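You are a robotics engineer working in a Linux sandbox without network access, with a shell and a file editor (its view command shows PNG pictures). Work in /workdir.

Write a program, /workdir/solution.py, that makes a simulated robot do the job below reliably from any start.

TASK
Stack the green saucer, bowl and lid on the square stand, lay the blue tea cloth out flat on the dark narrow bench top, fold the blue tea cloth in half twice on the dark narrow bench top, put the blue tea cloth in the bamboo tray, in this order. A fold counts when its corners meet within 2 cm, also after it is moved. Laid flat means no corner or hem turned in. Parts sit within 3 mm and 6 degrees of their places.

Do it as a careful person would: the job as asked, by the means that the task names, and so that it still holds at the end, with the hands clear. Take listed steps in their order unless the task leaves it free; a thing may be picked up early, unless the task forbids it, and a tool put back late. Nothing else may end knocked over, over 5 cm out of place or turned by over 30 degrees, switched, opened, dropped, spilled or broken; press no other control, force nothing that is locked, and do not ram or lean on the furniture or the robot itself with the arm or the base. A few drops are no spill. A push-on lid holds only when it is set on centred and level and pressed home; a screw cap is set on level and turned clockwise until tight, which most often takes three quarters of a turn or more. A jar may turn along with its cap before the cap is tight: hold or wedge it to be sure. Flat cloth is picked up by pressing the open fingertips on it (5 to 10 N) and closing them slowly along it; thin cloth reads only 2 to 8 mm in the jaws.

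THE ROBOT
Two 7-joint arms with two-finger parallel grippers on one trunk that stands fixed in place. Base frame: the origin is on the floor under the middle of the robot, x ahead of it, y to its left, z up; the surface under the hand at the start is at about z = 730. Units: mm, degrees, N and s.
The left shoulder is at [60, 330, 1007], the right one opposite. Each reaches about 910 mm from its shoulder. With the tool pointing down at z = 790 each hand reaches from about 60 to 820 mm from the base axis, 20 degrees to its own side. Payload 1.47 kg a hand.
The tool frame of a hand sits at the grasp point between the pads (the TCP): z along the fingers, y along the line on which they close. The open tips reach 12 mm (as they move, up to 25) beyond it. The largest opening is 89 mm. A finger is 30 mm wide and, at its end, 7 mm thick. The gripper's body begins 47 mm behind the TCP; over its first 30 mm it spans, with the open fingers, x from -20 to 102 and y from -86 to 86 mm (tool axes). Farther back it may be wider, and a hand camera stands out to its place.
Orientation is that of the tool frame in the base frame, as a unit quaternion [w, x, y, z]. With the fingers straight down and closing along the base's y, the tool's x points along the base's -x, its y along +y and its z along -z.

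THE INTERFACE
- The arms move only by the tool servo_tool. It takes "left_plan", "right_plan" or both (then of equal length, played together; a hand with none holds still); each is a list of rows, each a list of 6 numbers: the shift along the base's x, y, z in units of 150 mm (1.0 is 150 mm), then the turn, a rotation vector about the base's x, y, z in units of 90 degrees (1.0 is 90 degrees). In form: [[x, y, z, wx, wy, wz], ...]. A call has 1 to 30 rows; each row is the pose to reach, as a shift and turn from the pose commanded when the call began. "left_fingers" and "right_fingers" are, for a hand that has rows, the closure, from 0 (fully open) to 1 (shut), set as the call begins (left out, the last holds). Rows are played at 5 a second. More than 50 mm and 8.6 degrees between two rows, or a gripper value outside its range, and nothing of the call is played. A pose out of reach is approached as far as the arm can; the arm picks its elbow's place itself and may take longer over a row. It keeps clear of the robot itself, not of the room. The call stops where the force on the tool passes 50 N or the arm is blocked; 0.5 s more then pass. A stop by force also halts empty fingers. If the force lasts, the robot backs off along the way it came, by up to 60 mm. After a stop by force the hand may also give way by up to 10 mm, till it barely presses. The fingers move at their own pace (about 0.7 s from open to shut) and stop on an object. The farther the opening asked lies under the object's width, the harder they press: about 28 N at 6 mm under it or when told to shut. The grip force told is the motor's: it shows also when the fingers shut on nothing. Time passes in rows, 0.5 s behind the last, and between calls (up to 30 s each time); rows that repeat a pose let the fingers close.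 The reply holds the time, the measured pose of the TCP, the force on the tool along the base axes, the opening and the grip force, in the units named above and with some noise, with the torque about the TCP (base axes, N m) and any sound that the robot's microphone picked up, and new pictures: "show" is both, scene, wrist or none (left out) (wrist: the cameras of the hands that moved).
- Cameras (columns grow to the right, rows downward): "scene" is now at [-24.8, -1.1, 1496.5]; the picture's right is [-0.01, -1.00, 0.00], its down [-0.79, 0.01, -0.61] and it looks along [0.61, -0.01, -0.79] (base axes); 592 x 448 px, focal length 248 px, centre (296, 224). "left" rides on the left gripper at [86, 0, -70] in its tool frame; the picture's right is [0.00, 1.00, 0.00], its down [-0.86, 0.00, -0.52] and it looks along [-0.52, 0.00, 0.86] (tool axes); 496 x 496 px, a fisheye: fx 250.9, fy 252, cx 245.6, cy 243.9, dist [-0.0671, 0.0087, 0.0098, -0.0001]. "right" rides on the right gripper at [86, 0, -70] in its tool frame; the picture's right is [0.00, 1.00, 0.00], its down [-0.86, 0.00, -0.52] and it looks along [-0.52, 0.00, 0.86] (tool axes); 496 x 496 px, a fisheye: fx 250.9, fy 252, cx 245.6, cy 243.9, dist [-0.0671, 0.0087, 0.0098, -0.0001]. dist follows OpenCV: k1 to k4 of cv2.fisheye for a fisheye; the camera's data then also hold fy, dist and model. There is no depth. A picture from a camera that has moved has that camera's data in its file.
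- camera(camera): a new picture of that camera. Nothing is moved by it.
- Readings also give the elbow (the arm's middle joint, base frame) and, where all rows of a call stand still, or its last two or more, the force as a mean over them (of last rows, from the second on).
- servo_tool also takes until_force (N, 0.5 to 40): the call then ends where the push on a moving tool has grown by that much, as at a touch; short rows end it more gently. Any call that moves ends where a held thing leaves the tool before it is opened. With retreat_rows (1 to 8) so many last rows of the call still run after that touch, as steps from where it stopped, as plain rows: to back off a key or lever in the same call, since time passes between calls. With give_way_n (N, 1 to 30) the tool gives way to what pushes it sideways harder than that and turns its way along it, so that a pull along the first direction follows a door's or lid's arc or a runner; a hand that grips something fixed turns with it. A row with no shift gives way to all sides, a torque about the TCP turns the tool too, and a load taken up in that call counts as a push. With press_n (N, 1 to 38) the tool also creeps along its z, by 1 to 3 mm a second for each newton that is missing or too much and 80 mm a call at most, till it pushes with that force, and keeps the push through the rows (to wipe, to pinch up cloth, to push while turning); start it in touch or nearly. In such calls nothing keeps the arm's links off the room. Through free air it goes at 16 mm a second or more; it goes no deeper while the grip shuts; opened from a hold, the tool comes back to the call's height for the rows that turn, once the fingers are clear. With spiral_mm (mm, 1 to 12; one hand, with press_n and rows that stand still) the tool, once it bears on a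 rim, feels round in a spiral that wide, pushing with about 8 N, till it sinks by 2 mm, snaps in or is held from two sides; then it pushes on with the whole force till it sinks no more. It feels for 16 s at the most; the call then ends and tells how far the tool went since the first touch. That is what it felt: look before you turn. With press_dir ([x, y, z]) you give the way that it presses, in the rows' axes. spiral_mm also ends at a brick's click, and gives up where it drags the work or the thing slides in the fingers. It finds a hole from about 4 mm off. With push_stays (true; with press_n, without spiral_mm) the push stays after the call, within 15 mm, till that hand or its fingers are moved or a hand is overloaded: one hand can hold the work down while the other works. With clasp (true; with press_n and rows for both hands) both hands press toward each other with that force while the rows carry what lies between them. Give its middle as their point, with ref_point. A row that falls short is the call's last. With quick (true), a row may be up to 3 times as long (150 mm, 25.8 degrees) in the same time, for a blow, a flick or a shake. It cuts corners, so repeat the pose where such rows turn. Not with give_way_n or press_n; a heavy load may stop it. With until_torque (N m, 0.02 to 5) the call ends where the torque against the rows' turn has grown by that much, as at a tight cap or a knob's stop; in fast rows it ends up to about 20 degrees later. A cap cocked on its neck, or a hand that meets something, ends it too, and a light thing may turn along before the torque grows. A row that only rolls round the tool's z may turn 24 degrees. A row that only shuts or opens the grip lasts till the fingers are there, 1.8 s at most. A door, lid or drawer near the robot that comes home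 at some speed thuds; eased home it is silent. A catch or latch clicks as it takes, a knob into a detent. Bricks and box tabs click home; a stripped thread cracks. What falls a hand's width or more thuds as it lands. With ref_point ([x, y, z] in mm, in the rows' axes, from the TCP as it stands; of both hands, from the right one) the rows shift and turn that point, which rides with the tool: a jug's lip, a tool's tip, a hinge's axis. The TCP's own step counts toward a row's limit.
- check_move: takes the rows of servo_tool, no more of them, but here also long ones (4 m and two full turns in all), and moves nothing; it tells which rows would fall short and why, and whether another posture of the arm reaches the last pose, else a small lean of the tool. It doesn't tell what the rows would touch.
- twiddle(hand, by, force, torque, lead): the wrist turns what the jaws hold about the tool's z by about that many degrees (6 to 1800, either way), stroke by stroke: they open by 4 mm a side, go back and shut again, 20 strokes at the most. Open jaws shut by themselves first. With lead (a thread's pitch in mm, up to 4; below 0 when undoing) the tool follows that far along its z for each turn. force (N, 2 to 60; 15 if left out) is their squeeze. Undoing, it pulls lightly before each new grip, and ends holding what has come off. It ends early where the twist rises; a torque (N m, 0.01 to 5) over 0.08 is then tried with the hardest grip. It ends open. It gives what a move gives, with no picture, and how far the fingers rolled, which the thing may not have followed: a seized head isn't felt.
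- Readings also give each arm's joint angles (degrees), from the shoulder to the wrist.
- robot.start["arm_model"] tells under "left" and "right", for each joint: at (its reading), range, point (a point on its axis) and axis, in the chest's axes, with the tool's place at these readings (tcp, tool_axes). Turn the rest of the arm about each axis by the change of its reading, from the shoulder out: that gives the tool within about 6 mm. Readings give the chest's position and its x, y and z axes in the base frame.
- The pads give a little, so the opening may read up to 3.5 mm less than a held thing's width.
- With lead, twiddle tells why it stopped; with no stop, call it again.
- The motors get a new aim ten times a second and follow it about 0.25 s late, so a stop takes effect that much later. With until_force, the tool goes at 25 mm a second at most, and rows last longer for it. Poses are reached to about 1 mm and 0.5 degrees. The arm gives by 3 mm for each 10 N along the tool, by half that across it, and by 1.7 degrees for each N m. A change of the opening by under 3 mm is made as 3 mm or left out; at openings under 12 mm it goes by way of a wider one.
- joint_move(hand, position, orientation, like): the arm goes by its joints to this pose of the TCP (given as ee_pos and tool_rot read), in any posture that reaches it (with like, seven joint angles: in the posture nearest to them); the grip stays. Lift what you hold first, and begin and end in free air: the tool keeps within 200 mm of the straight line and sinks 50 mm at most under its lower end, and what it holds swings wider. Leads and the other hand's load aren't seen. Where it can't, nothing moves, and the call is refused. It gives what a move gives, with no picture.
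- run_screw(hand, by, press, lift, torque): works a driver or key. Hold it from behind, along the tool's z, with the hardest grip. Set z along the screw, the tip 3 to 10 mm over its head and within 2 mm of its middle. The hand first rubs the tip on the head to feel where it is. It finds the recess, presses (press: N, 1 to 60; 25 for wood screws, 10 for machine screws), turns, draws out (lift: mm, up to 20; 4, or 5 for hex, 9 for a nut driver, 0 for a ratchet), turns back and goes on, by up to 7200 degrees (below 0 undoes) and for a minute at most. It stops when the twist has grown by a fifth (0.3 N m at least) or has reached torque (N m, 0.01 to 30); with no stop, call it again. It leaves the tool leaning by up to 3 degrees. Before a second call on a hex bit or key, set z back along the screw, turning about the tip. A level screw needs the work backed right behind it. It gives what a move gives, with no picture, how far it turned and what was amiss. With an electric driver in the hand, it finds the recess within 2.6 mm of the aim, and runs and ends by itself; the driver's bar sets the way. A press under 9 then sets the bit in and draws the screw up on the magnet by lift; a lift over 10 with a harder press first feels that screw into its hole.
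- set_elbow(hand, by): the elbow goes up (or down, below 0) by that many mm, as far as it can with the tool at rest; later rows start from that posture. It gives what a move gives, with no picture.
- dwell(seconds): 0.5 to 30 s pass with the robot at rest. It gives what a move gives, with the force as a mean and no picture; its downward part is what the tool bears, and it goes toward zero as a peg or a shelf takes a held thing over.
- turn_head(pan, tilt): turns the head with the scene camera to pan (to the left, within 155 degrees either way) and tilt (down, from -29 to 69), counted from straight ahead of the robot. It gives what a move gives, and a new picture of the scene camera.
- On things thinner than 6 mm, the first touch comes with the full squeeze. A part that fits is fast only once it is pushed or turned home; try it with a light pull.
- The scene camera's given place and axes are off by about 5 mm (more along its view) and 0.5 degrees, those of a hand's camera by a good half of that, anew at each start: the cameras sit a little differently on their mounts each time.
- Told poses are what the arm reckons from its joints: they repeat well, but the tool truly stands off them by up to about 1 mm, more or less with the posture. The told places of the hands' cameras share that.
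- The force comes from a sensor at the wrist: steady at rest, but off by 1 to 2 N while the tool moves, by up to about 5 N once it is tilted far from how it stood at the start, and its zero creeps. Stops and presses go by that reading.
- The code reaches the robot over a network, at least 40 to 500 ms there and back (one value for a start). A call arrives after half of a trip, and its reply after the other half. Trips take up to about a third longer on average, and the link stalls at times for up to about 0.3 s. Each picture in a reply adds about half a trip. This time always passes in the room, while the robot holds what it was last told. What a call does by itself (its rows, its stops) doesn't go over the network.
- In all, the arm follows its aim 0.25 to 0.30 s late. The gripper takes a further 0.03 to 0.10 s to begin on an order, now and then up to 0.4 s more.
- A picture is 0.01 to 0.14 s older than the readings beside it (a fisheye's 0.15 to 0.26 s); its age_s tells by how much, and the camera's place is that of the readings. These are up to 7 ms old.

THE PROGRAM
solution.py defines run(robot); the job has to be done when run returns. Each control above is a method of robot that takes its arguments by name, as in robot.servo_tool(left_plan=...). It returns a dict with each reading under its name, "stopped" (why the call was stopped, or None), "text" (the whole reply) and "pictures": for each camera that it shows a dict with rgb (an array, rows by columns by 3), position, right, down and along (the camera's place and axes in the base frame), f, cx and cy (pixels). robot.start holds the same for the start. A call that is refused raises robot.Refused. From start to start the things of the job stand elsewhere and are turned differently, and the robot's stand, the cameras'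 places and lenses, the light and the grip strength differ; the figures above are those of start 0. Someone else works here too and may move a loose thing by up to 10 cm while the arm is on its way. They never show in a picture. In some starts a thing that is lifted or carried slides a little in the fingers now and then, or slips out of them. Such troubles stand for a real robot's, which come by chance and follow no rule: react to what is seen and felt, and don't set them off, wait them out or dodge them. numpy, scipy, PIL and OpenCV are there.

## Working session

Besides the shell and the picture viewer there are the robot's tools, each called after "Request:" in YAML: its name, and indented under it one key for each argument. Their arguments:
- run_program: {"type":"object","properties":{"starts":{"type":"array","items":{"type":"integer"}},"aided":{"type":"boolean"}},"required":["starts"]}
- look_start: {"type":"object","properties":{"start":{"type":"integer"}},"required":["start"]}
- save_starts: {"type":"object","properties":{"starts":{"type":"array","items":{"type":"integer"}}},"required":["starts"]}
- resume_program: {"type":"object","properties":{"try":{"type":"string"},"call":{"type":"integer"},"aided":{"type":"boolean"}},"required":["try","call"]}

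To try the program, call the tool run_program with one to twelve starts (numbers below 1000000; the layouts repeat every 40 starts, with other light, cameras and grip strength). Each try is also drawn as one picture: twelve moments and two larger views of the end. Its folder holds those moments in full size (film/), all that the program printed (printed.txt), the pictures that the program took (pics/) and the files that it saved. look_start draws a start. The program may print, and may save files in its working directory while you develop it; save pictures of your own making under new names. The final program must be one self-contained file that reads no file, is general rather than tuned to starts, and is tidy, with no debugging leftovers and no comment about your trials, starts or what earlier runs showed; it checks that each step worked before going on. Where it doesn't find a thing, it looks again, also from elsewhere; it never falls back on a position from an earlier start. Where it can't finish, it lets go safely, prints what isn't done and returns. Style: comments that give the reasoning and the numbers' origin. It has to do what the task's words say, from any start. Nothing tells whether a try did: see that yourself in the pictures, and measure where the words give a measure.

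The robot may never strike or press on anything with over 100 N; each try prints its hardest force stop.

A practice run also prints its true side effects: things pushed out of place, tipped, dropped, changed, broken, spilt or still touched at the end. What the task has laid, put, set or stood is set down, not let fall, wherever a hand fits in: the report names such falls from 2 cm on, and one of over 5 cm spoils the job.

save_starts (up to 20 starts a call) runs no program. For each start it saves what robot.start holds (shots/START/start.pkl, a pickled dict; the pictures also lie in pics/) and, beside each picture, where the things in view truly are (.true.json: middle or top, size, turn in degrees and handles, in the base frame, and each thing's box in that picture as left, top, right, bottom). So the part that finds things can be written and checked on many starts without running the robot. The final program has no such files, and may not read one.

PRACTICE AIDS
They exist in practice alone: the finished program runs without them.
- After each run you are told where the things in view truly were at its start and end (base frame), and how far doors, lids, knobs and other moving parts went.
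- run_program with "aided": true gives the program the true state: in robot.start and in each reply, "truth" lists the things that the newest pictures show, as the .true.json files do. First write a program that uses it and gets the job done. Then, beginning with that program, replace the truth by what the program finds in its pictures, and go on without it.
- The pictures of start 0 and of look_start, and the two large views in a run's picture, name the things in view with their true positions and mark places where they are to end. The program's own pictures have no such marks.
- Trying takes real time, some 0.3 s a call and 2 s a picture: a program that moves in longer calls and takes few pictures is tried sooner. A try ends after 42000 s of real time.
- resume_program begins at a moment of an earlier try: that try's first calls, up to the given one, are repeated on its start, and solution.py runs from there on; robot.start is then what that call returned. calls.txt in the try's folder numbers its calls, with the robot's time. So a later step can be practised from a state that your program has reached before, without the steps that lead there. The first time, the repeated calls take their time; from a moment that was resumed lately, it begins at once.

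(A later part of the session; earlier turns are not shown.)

```bash
cd /workdir && cat src/c_find.py src/d_cloth.py
```

```text
# ---------------------------------------------------------------- finding the rigid things

class Part(NamedTuple):
    """A round part. Heights count from its foot."""
    name: str
    rings: tuple        # (radius, height) of the circles that show from above, the widest first
    height: float
    red: tuple          # range of its glaze's ln(R/G); the bench has about +0.2
    grip_height: float  # of the TCP: the pads on the rim or the knob, the fingertips off the seat
    grip_width: float
    seat: float         # of its foot above the bench, once it is stacked
    lip: float          # seen aslant in the fingers, its thick lip makes it look this much too far away

    @property
    def radius(self):
        return self.rings[0][0]

    @property
    def outline(self):
        return joined(*(circle(*ring) for ring in self.rings))


PARTS = (Part("green saucer", ((40.2, 18.5), (34.3, 18.5), (18.2, 10)), 19, (-0.7, -0.33), 23.5, 80, 9, 0.9),
         Part("bowl", ((36.2, 47), (27.3, 39.5)), 47, (-0.32, -0.08), 40, 72, 14, 1.8),
         Part("lid", ((30.2, 2), (9, 24.5)), 26, (-0.55, -0.2), 42, 18, 54, 0.4))
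STAND_WIDTH, STAND_HEIGHT, RECESS_RADIUS = 120.0, 14.0, 24.0
TRAY_WIDTH, TRAY_INSIDE, TRAY_HEIGHT = 190.0, 180.0, 18.0


class Square(NamedTuple):
    """Where the stand or the tray is: the middle of its foot, and its yaw."""
    place: np.ndarray
    yaw: float


def stand_outline(yaw):
    return joined(square(STAND_WIDTH, yaw, STAND_HEIGHT), circle(RECESS_RADIUS, STAND_HEIGHT))


def tray_outline(yaw):
    """Both edges of the rim: either one alone would be mistaken for the other."""
    return joined(square(TRAY_WIDTH, yaw, TRAY_HEIGHT), square(TRAY_INSIDE, yaw, TRAY_HEIGHT))


def find_wall(view):
    """The x at which the bench's brown ends at the grey wall, or None."""
    xs = np.arange(50.0, 1200.0)
    points = np.stack(np.meshgrid(xs, view.place[1] + np.arange(-80, 81, 4), [BENCH_Z], indexing="ij"), -1)
    brown = np.cumsum((view.sample(view.red - view.blue, points) > 0.15).mean(axis=(1, 2)))
    ends = np.arange(int(BENCH_DEPTH), len(xs) - 30)
    before = (brown[ends] - brown[ends - int(BENCH_DEPTH)]) / BENCH_DEPTH
    behind = (brown[ends + 30] - brown[ends]) / 30
    best = np.argmax(before - behind)
    return xs[ends[best]] if before[best] - behind[best] > 0.45 else None


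def find_edge(view, near):
    """The x of the bench's front edge, seen from above the bench wherever nothing lies across it; else `near`."""
    xs = near + np.arange(-25, 25, 0.5)
    points = at_height(np.stack(np.meshgrid(xs, view.place[1] + np.arange(-150, 151, 3), indexing="ij"), -1), BENCH_Z)
    warm = view.sample(view.red - view.blue, points)
    bare = view.sees(points).all(0) & (warm[-16:].min(0) > 0.15) & (np.abs(warm[:16]).max(0) < 0.15)
    if bare.sum() < 10:
        return near
    profile = warm[:, bare].mean(1)
    return xs[np.argmax(profile > (profile[:16].mean() + profile[-16:].mean()) / 2)]


def bench_points(view, wall, z, step):
    """A grid at height z under the camera, and which of its points are over the bench and in view."""
    points = at_height(grid((wall - BENCH_DEPTH / 2, view.place[1]), 320, step), z)
    return points, view.sees(points) & (np.abs(points[..., 0] - wall + BENCH_DEPTH / 2) < BENCH_DEPTH / 2)


def blobs(mask, points, least, most):
    """The points of each patch whose area lies in this range."""
    cell = (points[1, 0, 0] - points[0, 0, 0]) ** 2
    labels, count = ndimage.label(ndimage.binary_fill_holes(ndimage.binary_opening(mask)))
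    areas = np.bincount(labels.ravel()) * cell
    return [points[labels == i] for i in range(1, count + 1) if least < areas[i] < most]


def fit_square(view, outline_at, near, yaws, within):
    """The best Square near a place, of these yaws and then refined, and its support."""
    places = at_height(grid(near, within, 1.5).reshape(-1, 2), BENCH_Z)
    supports = np.array([view.support(outline_at(yaw), places) for yaw in yaws])
    yaw, place = (values[i] for values, i in zip((yaws, places), np.unravel_index(supports.argmax(), supports.shape)))
    change, support = climb(lambda c: view.support(outline_at(yaw + c[2]), place + [c[0], c[1], 0]), [1.0, 1.0, 1.0])
    return Square(place + [change[0], change[1], 0], yaw + change[2]), support


def find_stand(view, wall):
    """The stand's wood is much like the bench's, so it is found by its recess and then by its sides."""
    points, free = bench_points(view, wall, BENCH_Z, 2.0)
    free &= view.sample(view.red - view.blue, points + [0, 0, STAND_HEIGHT]) > 0.3
    rings = np.zeros(free.shape)
    rings[free] = view.support(tuple(part[::2] for part in circle(RECESS_RADIUS, STAND_HEIGHT)), points[free])
    peaks = np.flatnonzero((rings == ndimage.maximum_filter(rings, 15)) & (rings > 0.12))
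    fits = [fit_square(view, stand_outline, points.reshape(-1, 3)[i], np.arange(0, 90, 2.0), 1.5)
            for i in peaks[np.argsort(-rings.flat[peaks])[:4]]]
    return best_of(fits, 0.3)


def find_tray(view, wall):
    """The tray is a square patch of wood that is much brighter and yellower than the bench."""
    points, free = bench_points(view, wall, BENCH_Z + TRAY_HEIGHT, 2.0)
    yellow = view.sample(view.light - 2 * view.blue, points)
    fits = []
    for patch in blobs(free & (yellow > np.percentile(yellow[free], 30) + 0.4), points, 12000, 45000):
        centre, _, yaw = cv2.minAreaRect(patch[:, :2].astype(np.float32))
        fits.append(fit_square(view, tray_outline, centre, yaw + np.arange(-2, 2.1), 6))
    return best_of(fits, 0.45)


def glazed(view, part, place):
    """Whether the part's green is seen at this place."""
    inside = place + np.vstack([circle(share * part.radius, part.rings[0][1])[0] for share in (0.5, 0.7)])
    return view.sees(inside).all() and part.red[0] < np.median(view.sample(view.red, inside)) < part.red[1]


def find_part(view, wall, part, stand):
    """Where a part's foot is, or None: on the bench, or else on the stand, where it may sit askew."""
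    points, free = bench_points(view, wall, BENCH_Z + part.rings[0][1], 2.0)
    green = free & (view.sample(view.red, points) < -0.02) & (view.sample(view.blue, points) < 0.02)
    area = np.pi * part.radius ** 2
    fits = [view.fit(part.outline, np.append(patch.mean(0)[:2], BENCH_Z), 16)
            for patch in blobs(green, points, 0.35 * area, 1.7 * area)]
    # A part's own outline has a support of 0.63 or more, and that of another part seldom over 0.55.
    found = best_of([fit for fit in fits if glazed(view, part, fit[0]) and norm(fit[0] - stand) > 70], 0.55)
    if found is None:
        starts = (view.fit(part.outline, stand + [0, 0, z], 60)[0] for z in (part.seat, STAND_HEIGHT))
        fits = [view.fit_tilted(part.outline, start)[::2] for start in starts]
        found = best_of([fit for fit in fits if glazed(view, part, fit[0]) and fit[0][2] > BENCH_Z + 3], 0.55)
    return found


def best_of(fits, least):
    found, support = max(fits, key=lambda fit: fit[1], default=(None, 0))
    return found if support > least else None


# ---------------------------------------------------------------- finding the cloth

FULL = 280.0            # the cloth's side when it is quite smooth
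CLOTH = 270.0           # and with the crinkles that it has from lying in a heap
HALF = FULL / 2
FLAT = CLOTH + 8        # the outline in a picture takes in the cloth's thickness and some blur
PITCH = CLOTH / 8       # of the white stripes; the first runs along one edge, so the opposite edge is plain


def line_through(points):
    """A line as a point and a direction."""
    return points.mean(0), np.linalg.svd(points - points.mean(0), full_matrices=False)[2][0]


def crossing(a, b):
    return a[0] + a[1] * np.linalg.lstsq(np.column_stack([a[1], -b[1]]), b[0] - a[0], rcond=None)[0][0]


class Corner(NamedTuple):
    """A tip of the cloth's outline."""
    place: np.ndarray
    sides: np.ndarray   # directions of the two sides, away from the tip: onward round the outline, and back
    arc: float          # how far round the outline it lies
    likeness: float     # to a real corner, from 0 to 1; a fold can make a tip too
    crossed: int        # the side on which the stripes end
    striped: bool       # whether a stripe runs along the other side


class Cloth:
    """The cloth's outline, anticlockwise at 1 mm steps, as one picture shows it at height z."""

    def __init__(self, view, outline, z, whole):
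        self.view, self.outline, self.z, self.whole = view, outline, z, whole
        self.middle = (outline.min(0) + outline.max(0)) / 2
        self.corners, self.dent = self.four_sides()
        near_right, far_right, far_left, near_left = self.corners
        self.depths = norm(np.array([far_left - near_left, far_right - near_right]))
        self.widths = norm(np.array([near_left - near_right, far_left - far_right]))
        self.diagonals = norm(self.corners[:2] - self.corners[2:])
        self.yaw = bearing(far_left + far_right - near_left - near_right)

    def four_sides(self):
        """The four-sided figure that fits the outline, anticlockwise from its near right corner; and the
        farthest that it is from the outline, which a corner or a piece of hem turned in makes large."""
        centre, _, yaw = cv2.minAreaRect(self.outline.astype(np.float32))
        axes = unit(wrap(yaw, 90) + np.array([0, 90])).T
        own = (self.outline - centre) @ axes.T
        own /= np.abs(own).max(0)
        lines = []
        for axis, way in ((0, -1), (1, -1), (0, 1), (1, 1)):
            run = self.outline[(way * own[:, axis] > np.abs(own[:, 1 - axis])) & (np.abs(own[:, 1 - axis]) < 0.8)]
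            if len(run) < 20:
                return centre + 50 * unit(np.arange(225, 585, 90)).T, np.inf
            lines.append(line_through(run))
        corners = np.array([crossing(lines[i], lines[(i + 1) % 4]) for i in range(4)])
        border = np.linspace(corners, np.roll(corners, 1, 0), 30).reshape(-1, 1, 2)
        return corners, norm(border - self.outline).min(1).max()

    def measures(self, depth, width, within, dent):
        """Whether it is a rectangle of this size along x and y."""
        return (self.whole and self.dent < dent and np.ptp(self.diagonals) < 2.5 * within
                and np.abs([self.depths - depth, self.widths - width]).max() < within)

    def flaws(self):
        """All the millimetres by which it differs from a flat square."""
        return np.abs([self.depths - FLAT, self.widths - FLAT]).sum() + np.ptp(self.diagonals) + self.dent

    def lies_open(self):
        """Whether it is about flat, but for a pleat along y."""
        return self.dent < 18 and np.abs(self.widths - FLAT).max() < 16 and abs(self.yaw) < 20 and self.depths.min() > 170

    def is_flat(self):
        """A crease dents the outline by up to 9 mm; a corner or a hem can't be turned in by so little."""
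        return self.measures(FLAT, FLAT, within=8, dent=9.5)

    def is_halved(self):
        """Whether it is a neat strip, along y or along x. What overhangs the front edge is not in the outline."""
        across, along = sorted((self.depths, self.widths), key=np.mean)
        return (self.whole and self.dent < 14 and np.ptp(self.diagonals) < 25 and np.abs(along - FULL + 10).max() < 26
                and abs(across.mean() - HALF - 3) < 9 and np.ptp(across) < 20)

    def is_packet(self):
        """Whether it is still folded twice, though it may overhang the front edge."""
        return self.measures(HALF - 8, HALF + 4, within=24, dent=14)

    def is_quartered(self):
        """Whether it is a neat packet. A layer that is out by 2 cm makes it at least 1 cm longer."""
        return self.measures(HALF + 4, HALF + 4, within=9, dent=10)

    def shows_in(self, view):
        """Whether another picture has the cloth where this one has it."""
        along = np.gradient(self.outline, axis=0)
        inward = along[:, ::-1] * [-1, 1]
        agree = []
        for way in (1, -1):
            points = at_height(self.outline + 12 * way * inward, self.z)
            points = points[view.sees(points)]
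            agree += list((view.sample(view.red - view.blue, points) < 0.12) == (way > 0))
        return len(agree) < 40 or np.mean(agree) > 0.8

    def tips(self):
        """The outline's tips, each compared with the stripes of a real corner."""
        count = len(self.outline)
        onward, back = (np.roll(self.outline, shift, 0) - self.outline for shift in (-16, 16))
        angle = np.degrees(np.angle((back @ [1, 1j]) / (onward @ [1, 1j]))) % 360
        sharpest = (angle == ndimage.minimum_filter1d(angle, 33, mode="wrap")) & (angle < 150)
        tips = []
        for i in np.flatnonzero(sharpest):
            lines = [line_through(self.outline[(i + way * np.arange(4, 28)) % count]) for way in (1, -1)]
            sides = np.array([side * np.sign(side @ (point - self.outline[i])) for point, side in lines])
            opening = np.degrees(np.arccos(np.clip(sides[0] @ sides[1], -1, 1)))
            if 35 < opening < 140:
                place = crossing(*lines)
                likeness, crossed, striped = max((self.likeness(place, sides, crossed, striped), crossed, striped)
                                                 for crossed in (0, 1) for striped in (False, True))
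                squareness = np.exp(-((opening - 90) / 40) ** 2 - (norm(place - self.outline[i]) / 12) ** 2)
                # A corner that is curled or doubled hides its stripes, but makes a sharper tip than most folds do.
                sharpness = np.interp(opening, (55, 80), (0.4, 0))
                tips.append(Corner(place, sides, i, max(likeness * squareness, sharpness), crossed, striped))
        return tips

    def likeness(self, place, sides, crossed, striped):
        """Correlation of the pattern near a tip with one kind of corner, allowing for some crumpling."""
        u, v = np.meshgrid(np.arange(3.0, 48), np.arange(3.0, 26, 2))
        best = -1.0
        for skew in np.arange(-0.3, 0.31, 0.15):
            points = place + (u + skew * v * u / PITCH)[..., None] * sides[crossed] + v[..., None] * sides[1 - crossed]
            # In green the bench is as dark as the blue, so only a stripe is bright.
            white = self.view.sample(self.view.rgb[..., 1], at_height(points, self.z))
            for second in np.arange(-6, 4.1, 2) + (PITCH + 2.5 if striped else PITCH - 2.5):
                pattern = np.exp(-((u - second) / 4) ** 2) + striped * np.exp(-((u - 2.5) / 4) ** 2)
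                best = max(best, np.corrcoef(white.ravel(), pattern.ravel())[0, 1])
        return best


def find_cloth(view, wall, z=BENCH_Z + 1):
    """The largest blue patch with its white stripes, or None."""
    points, free = bench_points(view, wall, z, 1.0)
    warm, light = view.sample(view.red - view.blue, points), view.sample(view.light, points)
    blue = free & (warm < -0.12) & (view.sample(view.blue, points) > 0.1)
    brown = free & (warm > 0.18)
    if not (blue.any() and brown.any()):
        return None
    near_blue = ndimage.binary_dilation(blue, iterations=7)
    white = free & near_blue & (warm < 0.5 * np.median(warm[brown])) & (light > np.median(light[brown]) - 0.3)
    mask = ndimage.binary_opening(ndimage.binary_closing(blue | white, iterations=2), iterations=2)
    contours = cv2.findContours(mask.astype(np.uint8), cv2.RETR_EXTERNAL, cv2.CHAIN_APPROX_NONE)[0]
    cells = max(contours, key=cv2.contourArea, default=np.zeros((1, 1, 2), np.int32))
    if cv2.contourArea(cells) < 3000:
        return None
    rim = points[cells[:, 0, 1], cells[:, 0, 0]]
    whole = all(view.sees(rim + [*(5 * unit(angle)), 0]).all() for angle in (0, 90, 180, 270))
    rim = ndimage.gaussian_filter1d(rim[:, :2], 1.5, axis=0, mode="wrap")
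    if cv2.contourArea(rim.astype(np.float32), oriented=True) < 0:
        rim = rim[::-1]
    arc = np.cumsum(norm(rim - np.roll(rim, 1, 0)))
    steps = np.arange(arc[0], arc[-1])
    return Cloth(view, np.stack([np.interp(steps, arc, column) for column in rim.T], -1), z, whole)
```

```bash
cd /workdir && cat src/e_bench.py src/f_stack.py
```

```text
# ---------------------------------------------------------------- working over the bench

class Bench:
    """The arms, their cameras, and what has been found on the bench so far."""

    TRAVEL_Z = 850.0        # fingertips clear the finished stack (810) and the heap of cloth

    def __init__(self, robot):
        self.robot = robot
        self.arms = Arms(robot)
        self.offset = {hand: np.zeros(3) for hand in HANDS}
        self.wall = np.inf
        self.stand = self.tray = None
        self.parts = {}

    @property
    def edge(self):
        return self.wall - BENCH_DEPTH

    # ---- keeping clear

    def room(self, hand, p, gap=MAX_GAP, ignore=None):
        """The least margin in mm that a pose leaves to the wall, the tea set and the ends of the arm's ranges."""
        finger = gap / 2
        hull = np.array([(x, side * y, z) for side in (-1, 1) for x, y, z in (
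            (-15, finger + 8, 20), (15, finger + 8, 20), (0, finger + 22, -20),       # fingers
            (-20, 86, -47), (-20, 0, -47), (40, 86, -47), (102, 86, -47), (102, 0, -47),   # body
            (115, 30, -90), (-50, 30, -130))])                                        # camera, wrist
        points = tcp_of(p) + hull @ axes_of(p).T
        margins = [self.wall - points[:, 0].max()]
        for part, place in self.parts.items():
            if part is not ignore:
                margins.append(np.maximum(norm(points[:, :2] - place[:2]) - part.radius,
                                          points[:, 2] - place[2] - part.height).min())
        low, high = yaw_range(hand, p[:2])
        # Three mm for a degree: the joint's end may be neared, the furniture may not.
        margins.append(20 + 3 * min(p[3] - low, high - p[3]))
        return min(margins)

    def best_yaw(self, hand, poses_at, liked, **options):
        """The yaw nearest to `liked` of those at which all of poses_at(yaw) have room."""
        def worth(yaw):
            return min(25, *(self.room(hand, p, **options) for p in poses_at(yaw))) - abs(yaw - liked) / 100
        return max(SIDE[hand] * np.arange(-40.0, 400.0, 5.0), key=worth)

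    def travel(self, hand, target, z=TRAVEL_Z, **options):
        """Go to a pose at height z or above; the hand turns only where it is well off the wall."""
        here = self.arms.at[hand]
        z = max(z, min(here[2], target[2]))
        ends = [raised(p, max(z - p[2], 0)) for p in (here, target)]
        if abs(target[3] - here[3]) > 10:
            back = [p - [max(p[0] - self.wall + 150, 0), 0, 0, 0, 0, 0] for p in ends]
            ends[1:1] = back
        way = [within_reach(hand, p) for p in ends] + [target]
        trouble = self.arms.go(hand, *way, hold=1, **options)
        if trouble == "out of reach":
            trouble = self.arms.go(hand, *way[-2:], hold=1)
        return trouble

    def park(self, hand):
        """Take a hand out of the other's way and view."""
        here = self.arms.at[hand]
        rest = pose((400, 380 * SIDE[hand]), 970, SIDE[hand] * np.clip(SIDE[hand] * here[3], 60, 300))
        if norm((here - rest)[:3]) > 5:
            self.travel(hand, rest, z=900)
            self.arms.settle_posture(hand, rest)

    # ---- looking

    def picture(self, hand):
        return View(self.robot.camera(camera=hand)["pictures"][hand], self.offset[hand])

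    def look(self, hand, xy, z, yaw=None, ahead=10):
        """A picture of a place from fingertip height z. The view is freest 10 degrees ahead of straight down."""
        past = CAMERA[0] - np.tan(np.radians(ahead)) * (z + TIP - CAMERA[2] - BENCH_Z)

        def poses_at(yaw):
            return [within_reach(hand, pose(np.asarray(xy[:2]) + unit(yaw) * past, z, yaw))]

        yaw = self.best_yaw(hand, poses_at, self.arms.at[hand][3] if yaw is None else yaw)
        self.travel(hand, poses_at(yaw)[0])
        return self.picture(hand)

    def search(self, hand, name, find, near=None):
        """Look for a thing where it was, and then from above all along the hand's side of the bench."""
        lookouts = [(min(self.wall - 240, 660), SIDE[hand] * y) for y in (280, 420, 140, 0, 560)]
        for xy in ([] if near is None else [near]) + lookouts:
            found = find(self.look(hand, xy, 940, 90 * SIDE[hand]))
            if found is not None:
                return found
        raise Failed(f"the {name} was not found")

    def calibrate(self, hand, thing, outline_at, z):
        """Measure the camera's offset on a square thing, and return where that is.

        From opposite yaws a sideways offset shifts the thing opposite ways, and
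        an offset in height changes its size.
        """
        views, seen = [], []
        first = self.arms.at[hand][3]
        for yaw in sorted((90 * SIDE[hand], 270 * SIDE[hand]), key=lambda yaw: abs(yaw - first)):
            views.append(self.look(hand, thing.place, z, yaw))
            place, support = views[-1].fit(outline_at(thing.yaw), thing.place, 10, depth=9)
            if support < 0.4:
                return None
            seen.append(place - thing.place)
        terms = np.vstack([np.hstack([np.eye(3)[:, :2], -view.axes.T]) for view in views])
        solution = np.linalg.lstsq(terms, np.concatenate(seen), rcond=None)[0]
        self.offset[hand] = self.offset[hand] + solution[2:]
        return Square(thing.place + [solution[0], solution[1], 0], thing.yaw)

    def measure(self, hand, name, find, outline_at, z):
        """Find a square thing and calibrate on it; start over if it is moved meanwhile."""
        for _ in range(3):
            thing = self.calibrate(hand, self.search(hand, name, lambda view: find(view, self.wall)), outline_at, z)
            if thing is not None:
                return thing
        raise Failed(f"the {name} could not be measured")

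    def survey(self):
        """Bring the arms into a known posture and find the bench, the tray, the stand and the parts."""
        self.arms.move({hand: [pose((350, 280 * SIDE[hand]), 1000, self.arms.at[hand][3])] for hand in HANDS})
        for hand in HANDS:
            self.arms.settle_posture(hand, pose((380, 330 * SIDE[hand]), 1000, 90 * SIDE[hand]))
        wall = find_wall(self.picture("left")) or find_wall(self.picture("right")) \
            or find_wall(self.look("left", (420, 150), 960))
        if wall is None:
            raise Failed("the bench was not found")
        self.wall = wall
        self.tray = self.measure("right", "tray", find_tray, tray_outline, 900)
        self.wall = find_wall(self.picture("right")) or wall
        self.park("right")
        self.stand = self.measure("left", "stand", find_stand, stand_outline, 850)
        view = self.look("left", (self.wall - 240, self.stand.place[1] + 110), 940, 90)
        for part in PARTS:
            place = find_part(view, self.wall, part, self.stand.place)
            self.parts[part] = self.search_part(part) if place is None else place

    def search_part(self, part):
        return self.search("left", part.name, lambda view: find_part(view, self.wall, part, self.stand.place),
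                           self.parts.get(part))

    def locate_tray(self):
        self.tray = self.search("right", "tray", lambda view: find_tray(view, self.wall), self.tray.place)


# ---------------------------------------------------------------- stacking

class Stacker:
    """Stacks the parts with the left hand, on whose side they stand."""

    HAND = "left"
    CENTRED = 2.4       # of the 3 mm allowed; the rest is left for the measurement's error
    LEVEL = 4.0         # of the 6 degrees allowed
    PAST = 68.0         # with the TCP so far past the stand's middle, the camera sees it beside the held part

    def __init__(self, bench):
        self.bench = bench
        self.arms = bench.arms
        self.stacked = []
        self.in_hand = None     # the held part's foot in the tool frame
        self.grip = None        # the pose at which it was gripped

    def holds(self, part):
        return abs(self.arms.gap(self.HAND) - part.grip_width) < 4.5

    @staticmethod
    def gripping(part, place, yaw, lean):
        """The pose at which the hand holds a part whose foot is at `place`."""
        p = pose(place, place[2] + part.grip_height, yaw, lean)
        p[:3] += TIP * axes_of(p)[:, 2]
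        return p

    def carrying(self, foot, yaw):
        """The pose that brings the held part's foot to this place. Only want of reach tilts it."""
        turn = yaw - self.grip[3]
        lean = self.grip[4:] @ [unit(turn), unit(turn + 90)]
        p = within_reach(self.HAND, pose(foot, foot[2], yaw, lean))
        p[:3] += foot - (tcp_of(p) + axes_of(p) @ self.in_hand)
        return p

    def pick_up(self, part):
        """Grip the part where it is seen from just above. Returns whether it is held."""
        bench, arms, hand = self.bench, self.arms, self.HAND
        place, opening = bench.parts[part], min(part.grip_width + 22, MAX_GAP)
        # The part stays level only if the hand keeps its lean, so lean enough for both ends of the way.
        lean = max((lean_to_reach(hand, p[:2], 790) for p in (place, bench.stand.place)), key=norm)
        # A lean about the line of the jaws keeps them at one height.
        liked = bearing(lean) + 15 if norm(lean) > 2 else 90
        yaw = bench.best_yaw(hand, lambda yaw: [self.gripping(part, place, yaw, lean)], liked, gap=opening, ignore=part)
        bench.travel(hand, raised(self.gripping(part, place, yaw, lean), 75), gap=opening)
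        view = bench.picture(hand)
        seen, support = view.fit(part.outline, place, 12)
        if support < 0.6:
            seen, _, support = view.fit_tilted(part.outline, place)
        dev_pick(part, seen, support)  # DEV
        if support < 0.5:
            return False
        bench.parts[part] = seen
        self.grip = self.gripping(part, seen, yaw, lean)
        self.in_hand = (seen - tcp_of(self.grip)) @ axes_of(self.grip)
        arms.go(hand, raised(self.grip, 38))
        if not arms.go(hand, self.grip, step=10, until_force=8):
            # It may have been moved while the hand came down.
            now, _, support = bench.picture(hand).fit_tilted(part.outline, seen)
            if support > 0.4 and norm((now - seen)[:2]) < 8:
                # 6 mm under its width is the full grip; shut further, empty fingers would grow down into the bench.
                arms.stay([hand], 4, gap=max(part.grip_width - 9, 12))
                if self.holds(part):
                    return True
        self.let_go(part)
        return False

    def open(self, part):
        self.arms.stay([self.HAND], 4, gap=min(part.grip_width + 22, MAX_GAP))

    def let_go(self, part):
        self.open(part)
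        self.arms.go(self.HAND, within_reach(self.HAND, raised(self.arms.at[self.HAND], 60)))

    def clearance(self, part, start, end):
        """The lowest height of the held part's foot that clears all that stands along a way."""
        way = np.linspace(start[:2], end[:2], 30)
        things = [(self.bench.stand.place, STAND_WIDTH / np.sqrt(2), STAND_HEIGHT)] + [
            (place, other.radius, other.height) for other, place in self.bench.parts.items() if other is not part]
        return 12 + max([BENCH_Z] + [place[2] + height for place, radius, height in things
                                     if norm(way - place[:2]).min() < radius + part.radius + 30])

    def carry(self, part, xy, liked):
        """Bring the held part over a place, as low as each leg of the way allows: if it slips, it falls little."""
        bench, hand = self.bench, self.HAND
        start = self.arms.at[hand][:2]
        z = self.clearance(part, xy, xy)
        yaw = bench.best_yaw(hand, lambda yaw: [self.carrying(np.append(xy, z), yaw)], liked,
                             gap=part.grip_width, ignore=part)
        way = np.linspace(start, xy, 20)
        last_low = [p for p in way[1:] if self.clearance(part, start, p) < z - 20][-1:]
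        for p in last_low:
            target = self.carrying(np.append(p, self.clearance(part, start, p)), self.arms.at[hand][3])
            if bench.room(hand, target, part.grip_width, part) > 10:
                bench.travel(hand, target, z=target[2], step=25)
        if self.holds(part):
            z = self.clearance(part, self.arms.at[hand], xy)
            target = self.carrying(np.append(xy, z), yaw)
            bench.travel(hand, target, z=target[2], step=25)
        return z, yaw

    def lower(self, part, foot, yaw):
        """Lower the held part until it touches. Returns how far above `foot` that was."""
        self.arms.go(self.HAND, self.carrying(foot + [0, 0, 11], yaw), step=20, hold=1)
        self.arms.go(self.HAND, self.carrying(foot - [0, 0, 8], yaw), step=1.2, until_force=3)
        self.bench.parts[part] = foot
        return self.arms.at[self.HAND][2] - self.carrying(foot, yaw)[2]

    def sees_stand(self, view):
        """Whether the stand is about where it was; notes its exact place."""
        stand = self.bench.stand
        place, support = view.fit(square(STAND_WIDTH, stand.yaw, STAND_HEIGHT), stand.place, 9)
        if support > 0.25 and not self.stacked:
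            # The bare recess is a sharper mark than the sides.
            place = max((place, support), view.fit(stand_outline(stand.yaw), place, 2), key=lambda fit: fit[1])[0]
        dev_stand(place, support)  # DEV
        if support > 0.25:
            self.follow_stand(Square(place, stand.yaw))
        return support > 0.25

    def follow_stand(self, stand):
        for part in self.stacked:
            self.bench.parts[part] = self.bench.parts[part] + stand.place - self.bench.stand.place
        self.bench.stand = stand

    def locate_stand(self):
        """Find the stand anew. Once its recess is covered, the topmost part leads to it."""
        bench = self.bench

        def find(view):
            if not self.stacked:
                return find_stand(view, bench.wall)
            top = self.stacked[-1]
            place, support = view.fit(top.outline, bench.stand.place + [0, 0, top.seat], 115)
            sides = fit_square(view, lambda yaw: square(STAND_WIDTH, yaw, STAND_HEIGHT), place, np.arange(0, 90, 2.0), 3)
            return best_of([sides], 0.25) if support > 0.5 else None

        self.follow_stand(bench.search(self.HAND, "stand", find, bench.stand.place))

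    def under(self):
        """The places on which the next part has to be centred: the stand and the part below."""
        return [self.bench.stand.place] + [self.bench.parts[part] for part in self.stacked[-1:]]

    def set_down(self, part, spare_place):
        """Put the held part on its seat. Returns whether it sank into it."""
        bench, arms, hand = self.bench, self.arms, self.HAND
        for _ in range(3):
            z, yaw = self.carry(part, bench.stand.place[:2] + self.PAST * unit(90), 90)
            if not self.holds(part):
                return False
            view = bench.picture(hand)
            if self.sees_stand(view):
                break
            self.locate_stand()
        else:
            raise Failed("the stand could not be made out from close by")

        # The part may have slid in the fingers. Measured in one picture with its seat, the camera's errors cancel.
        now = arms.measured(hand)
        foot, tilt, support = view.fit_tilted(part.outline, tcp_of(now) + axes_of(now) @ self.in_hand)
        dev_hand(part, foot, tilt, support, yaw, (foot - tcp_of(now)) @ axes_of(now) - self.in_hand)  # DEV
        if support > 0.45:
            self.in_hand = (foot - tcp_of(now)) @ axes_of(now) + [part.lip, 0, 0]
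            if tilt > self.LEVEL + 1:
                # The grip keeps a tilt; on the bare bench the part rights itself.
                self.lower(part, spare_place, self.carry(part, spare_place[:2], yaw)[1])
                return False

        seat = np.append(np.mean(self.under(), axis=0)[:2], BENCH_Z + part.seat)
        arms.go(hand, self.carrying(np.append(seat[:2], z), yaw), step=20)
        if not self.holds(part):
            return False
        high = self.lower(part, seat, yaw)
        dprint('   down %.1f' % high)  # DEV
        if high < 3:
            return True
        # It bears on the rim of its 5 mm deep recess, which has 1.5 mm of play: circle lightly till it drops in.
        radii = np.concatenate([np.linspace(1, 3, 12), np.linspace(3, 0, 6)])
        arms.go(hand, *[arms.at[hand] + [*(r * unit(60 * i)), 0, 0, 0, 0] for i, r in enumerate(radii)], press_n=2.5)
        self.open(part)
        bench.parts[part], tilt, support = bench.picture(hand).fit_tilted(part.outline, seat)
        dprint('   tilt %.1f %.2f' % (tilt, support))  # DEV
        return support > 0.4 and tilt < self.LEVEL

    def centred(self, part):
        """Whether the part sits in the middle, seen from straight above where heights don't distort."""
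        bench = self.bench
        view = bench.look(self.HAND, bench.stand.place, 850, 90, ahead=0)
        if not self.sees_stand(view):
            return False
        place, support = view.fit(part.outline, bench.stand.place + [0, 0, part.seat], 8)
        dprint('   check', np.round(place - bench.stand.place, 1), round(support, 2))  # DEV
        bench.parts[part] = place
        return support > 0.5 and all(norm((place - other)[:2]) < self.CENTRED for other in self.under())

    def stack(self, part):
        bench, spare_place = self.bench, None
        for _ in range(8):
            if self.pick_up(part):
                if spare_place is None:
                    spare_place = np.append(bench.parts[part][:2], BENCH_Z)
                seated = self.set_down(part, spare_place)
                self.let_go(part)
                if seated and self.centred(part):
                    self.stacked.append(part)
                    return
            bench.parts[part] = bench.search_part(part)
        raise Failed(f"the {part.name} could not be centred on the stand")

    def push_heading(self, wanted):
        """The way square to the stand's side that is best to push on, and the nearest way to `wanted` that it can go.

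        It doesn't turn as long as the push through its middle passes between the two fingertips.
        """
        square_on = wanted + wrap(self.bench.stand.yaw - wanted, 90)
        return square_on, square_on + np.clip(wanted - square_on, -25, 25)

    def push_stand(self, goal):
        """Slide the stand with its stack to a place. Returns whether it got there."""
        bench, arms, hand, gap = self.bench, self.arms, self.HAND, 85
        for _ in range(3):
            way = goal - bench.stand.place[:2]
            if norm(way) < 15:
                break
            yaw, heading = self.push_heading(bearing(way) % 360)
            touching = bench.stand.place[:2] - (STAND_WIDTH / 2 + 15) * unit(yaw)     # 15: half a finger's width
            ends = touching - 8 * unit(yaw), touching, touching + (way @ unit(heading)) * unit(heading)
            lean = max((lean_to_reach(hand, xy) for xy in ends), key=norm)
            start, *stops = (pose(xy, BENCH_Z + 5 - short_by(gap), yaw, lean) for xy in ends)
            if not (bench.travel(hand, raised(start, 30), gap=gap) or arms.go(hand, start, step=5, until_force=5)):
                arms.go(hand, *stops, step=5, until_force=15)
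            self.follow_stand(Square(bench.stand.place + [*(arms.at[hand][:2] - touching), 0], yaw))
            back = arms.at[hand] - [*(10 * unit(yaw)), 0, 0, 0, 0]
            arms.go(hand, back, within_reach(hand, raised(back, 130)), step=20)
            self.locate_stand()
            dprint('   pushed', (bench.stand.place[:2] - goal).round(), round(bench.stand.yaw % 90))  # DEV
        return norm(goal - bench.stand.place[:2]) < 25

    def make_room(self, by):
        """Move the stand away from the tray; if it can't go straight, rather toward the bench's middle."""
        place = self.bench.stand.place[:2]
        heading = self.push_heading(90 + 10 * np.sign(place[0] - self.bench.edge - BENCH_DEPTH / 2))[1]
        self.push_stand(place + by * unit(heading) / unit(heading)[1])
```

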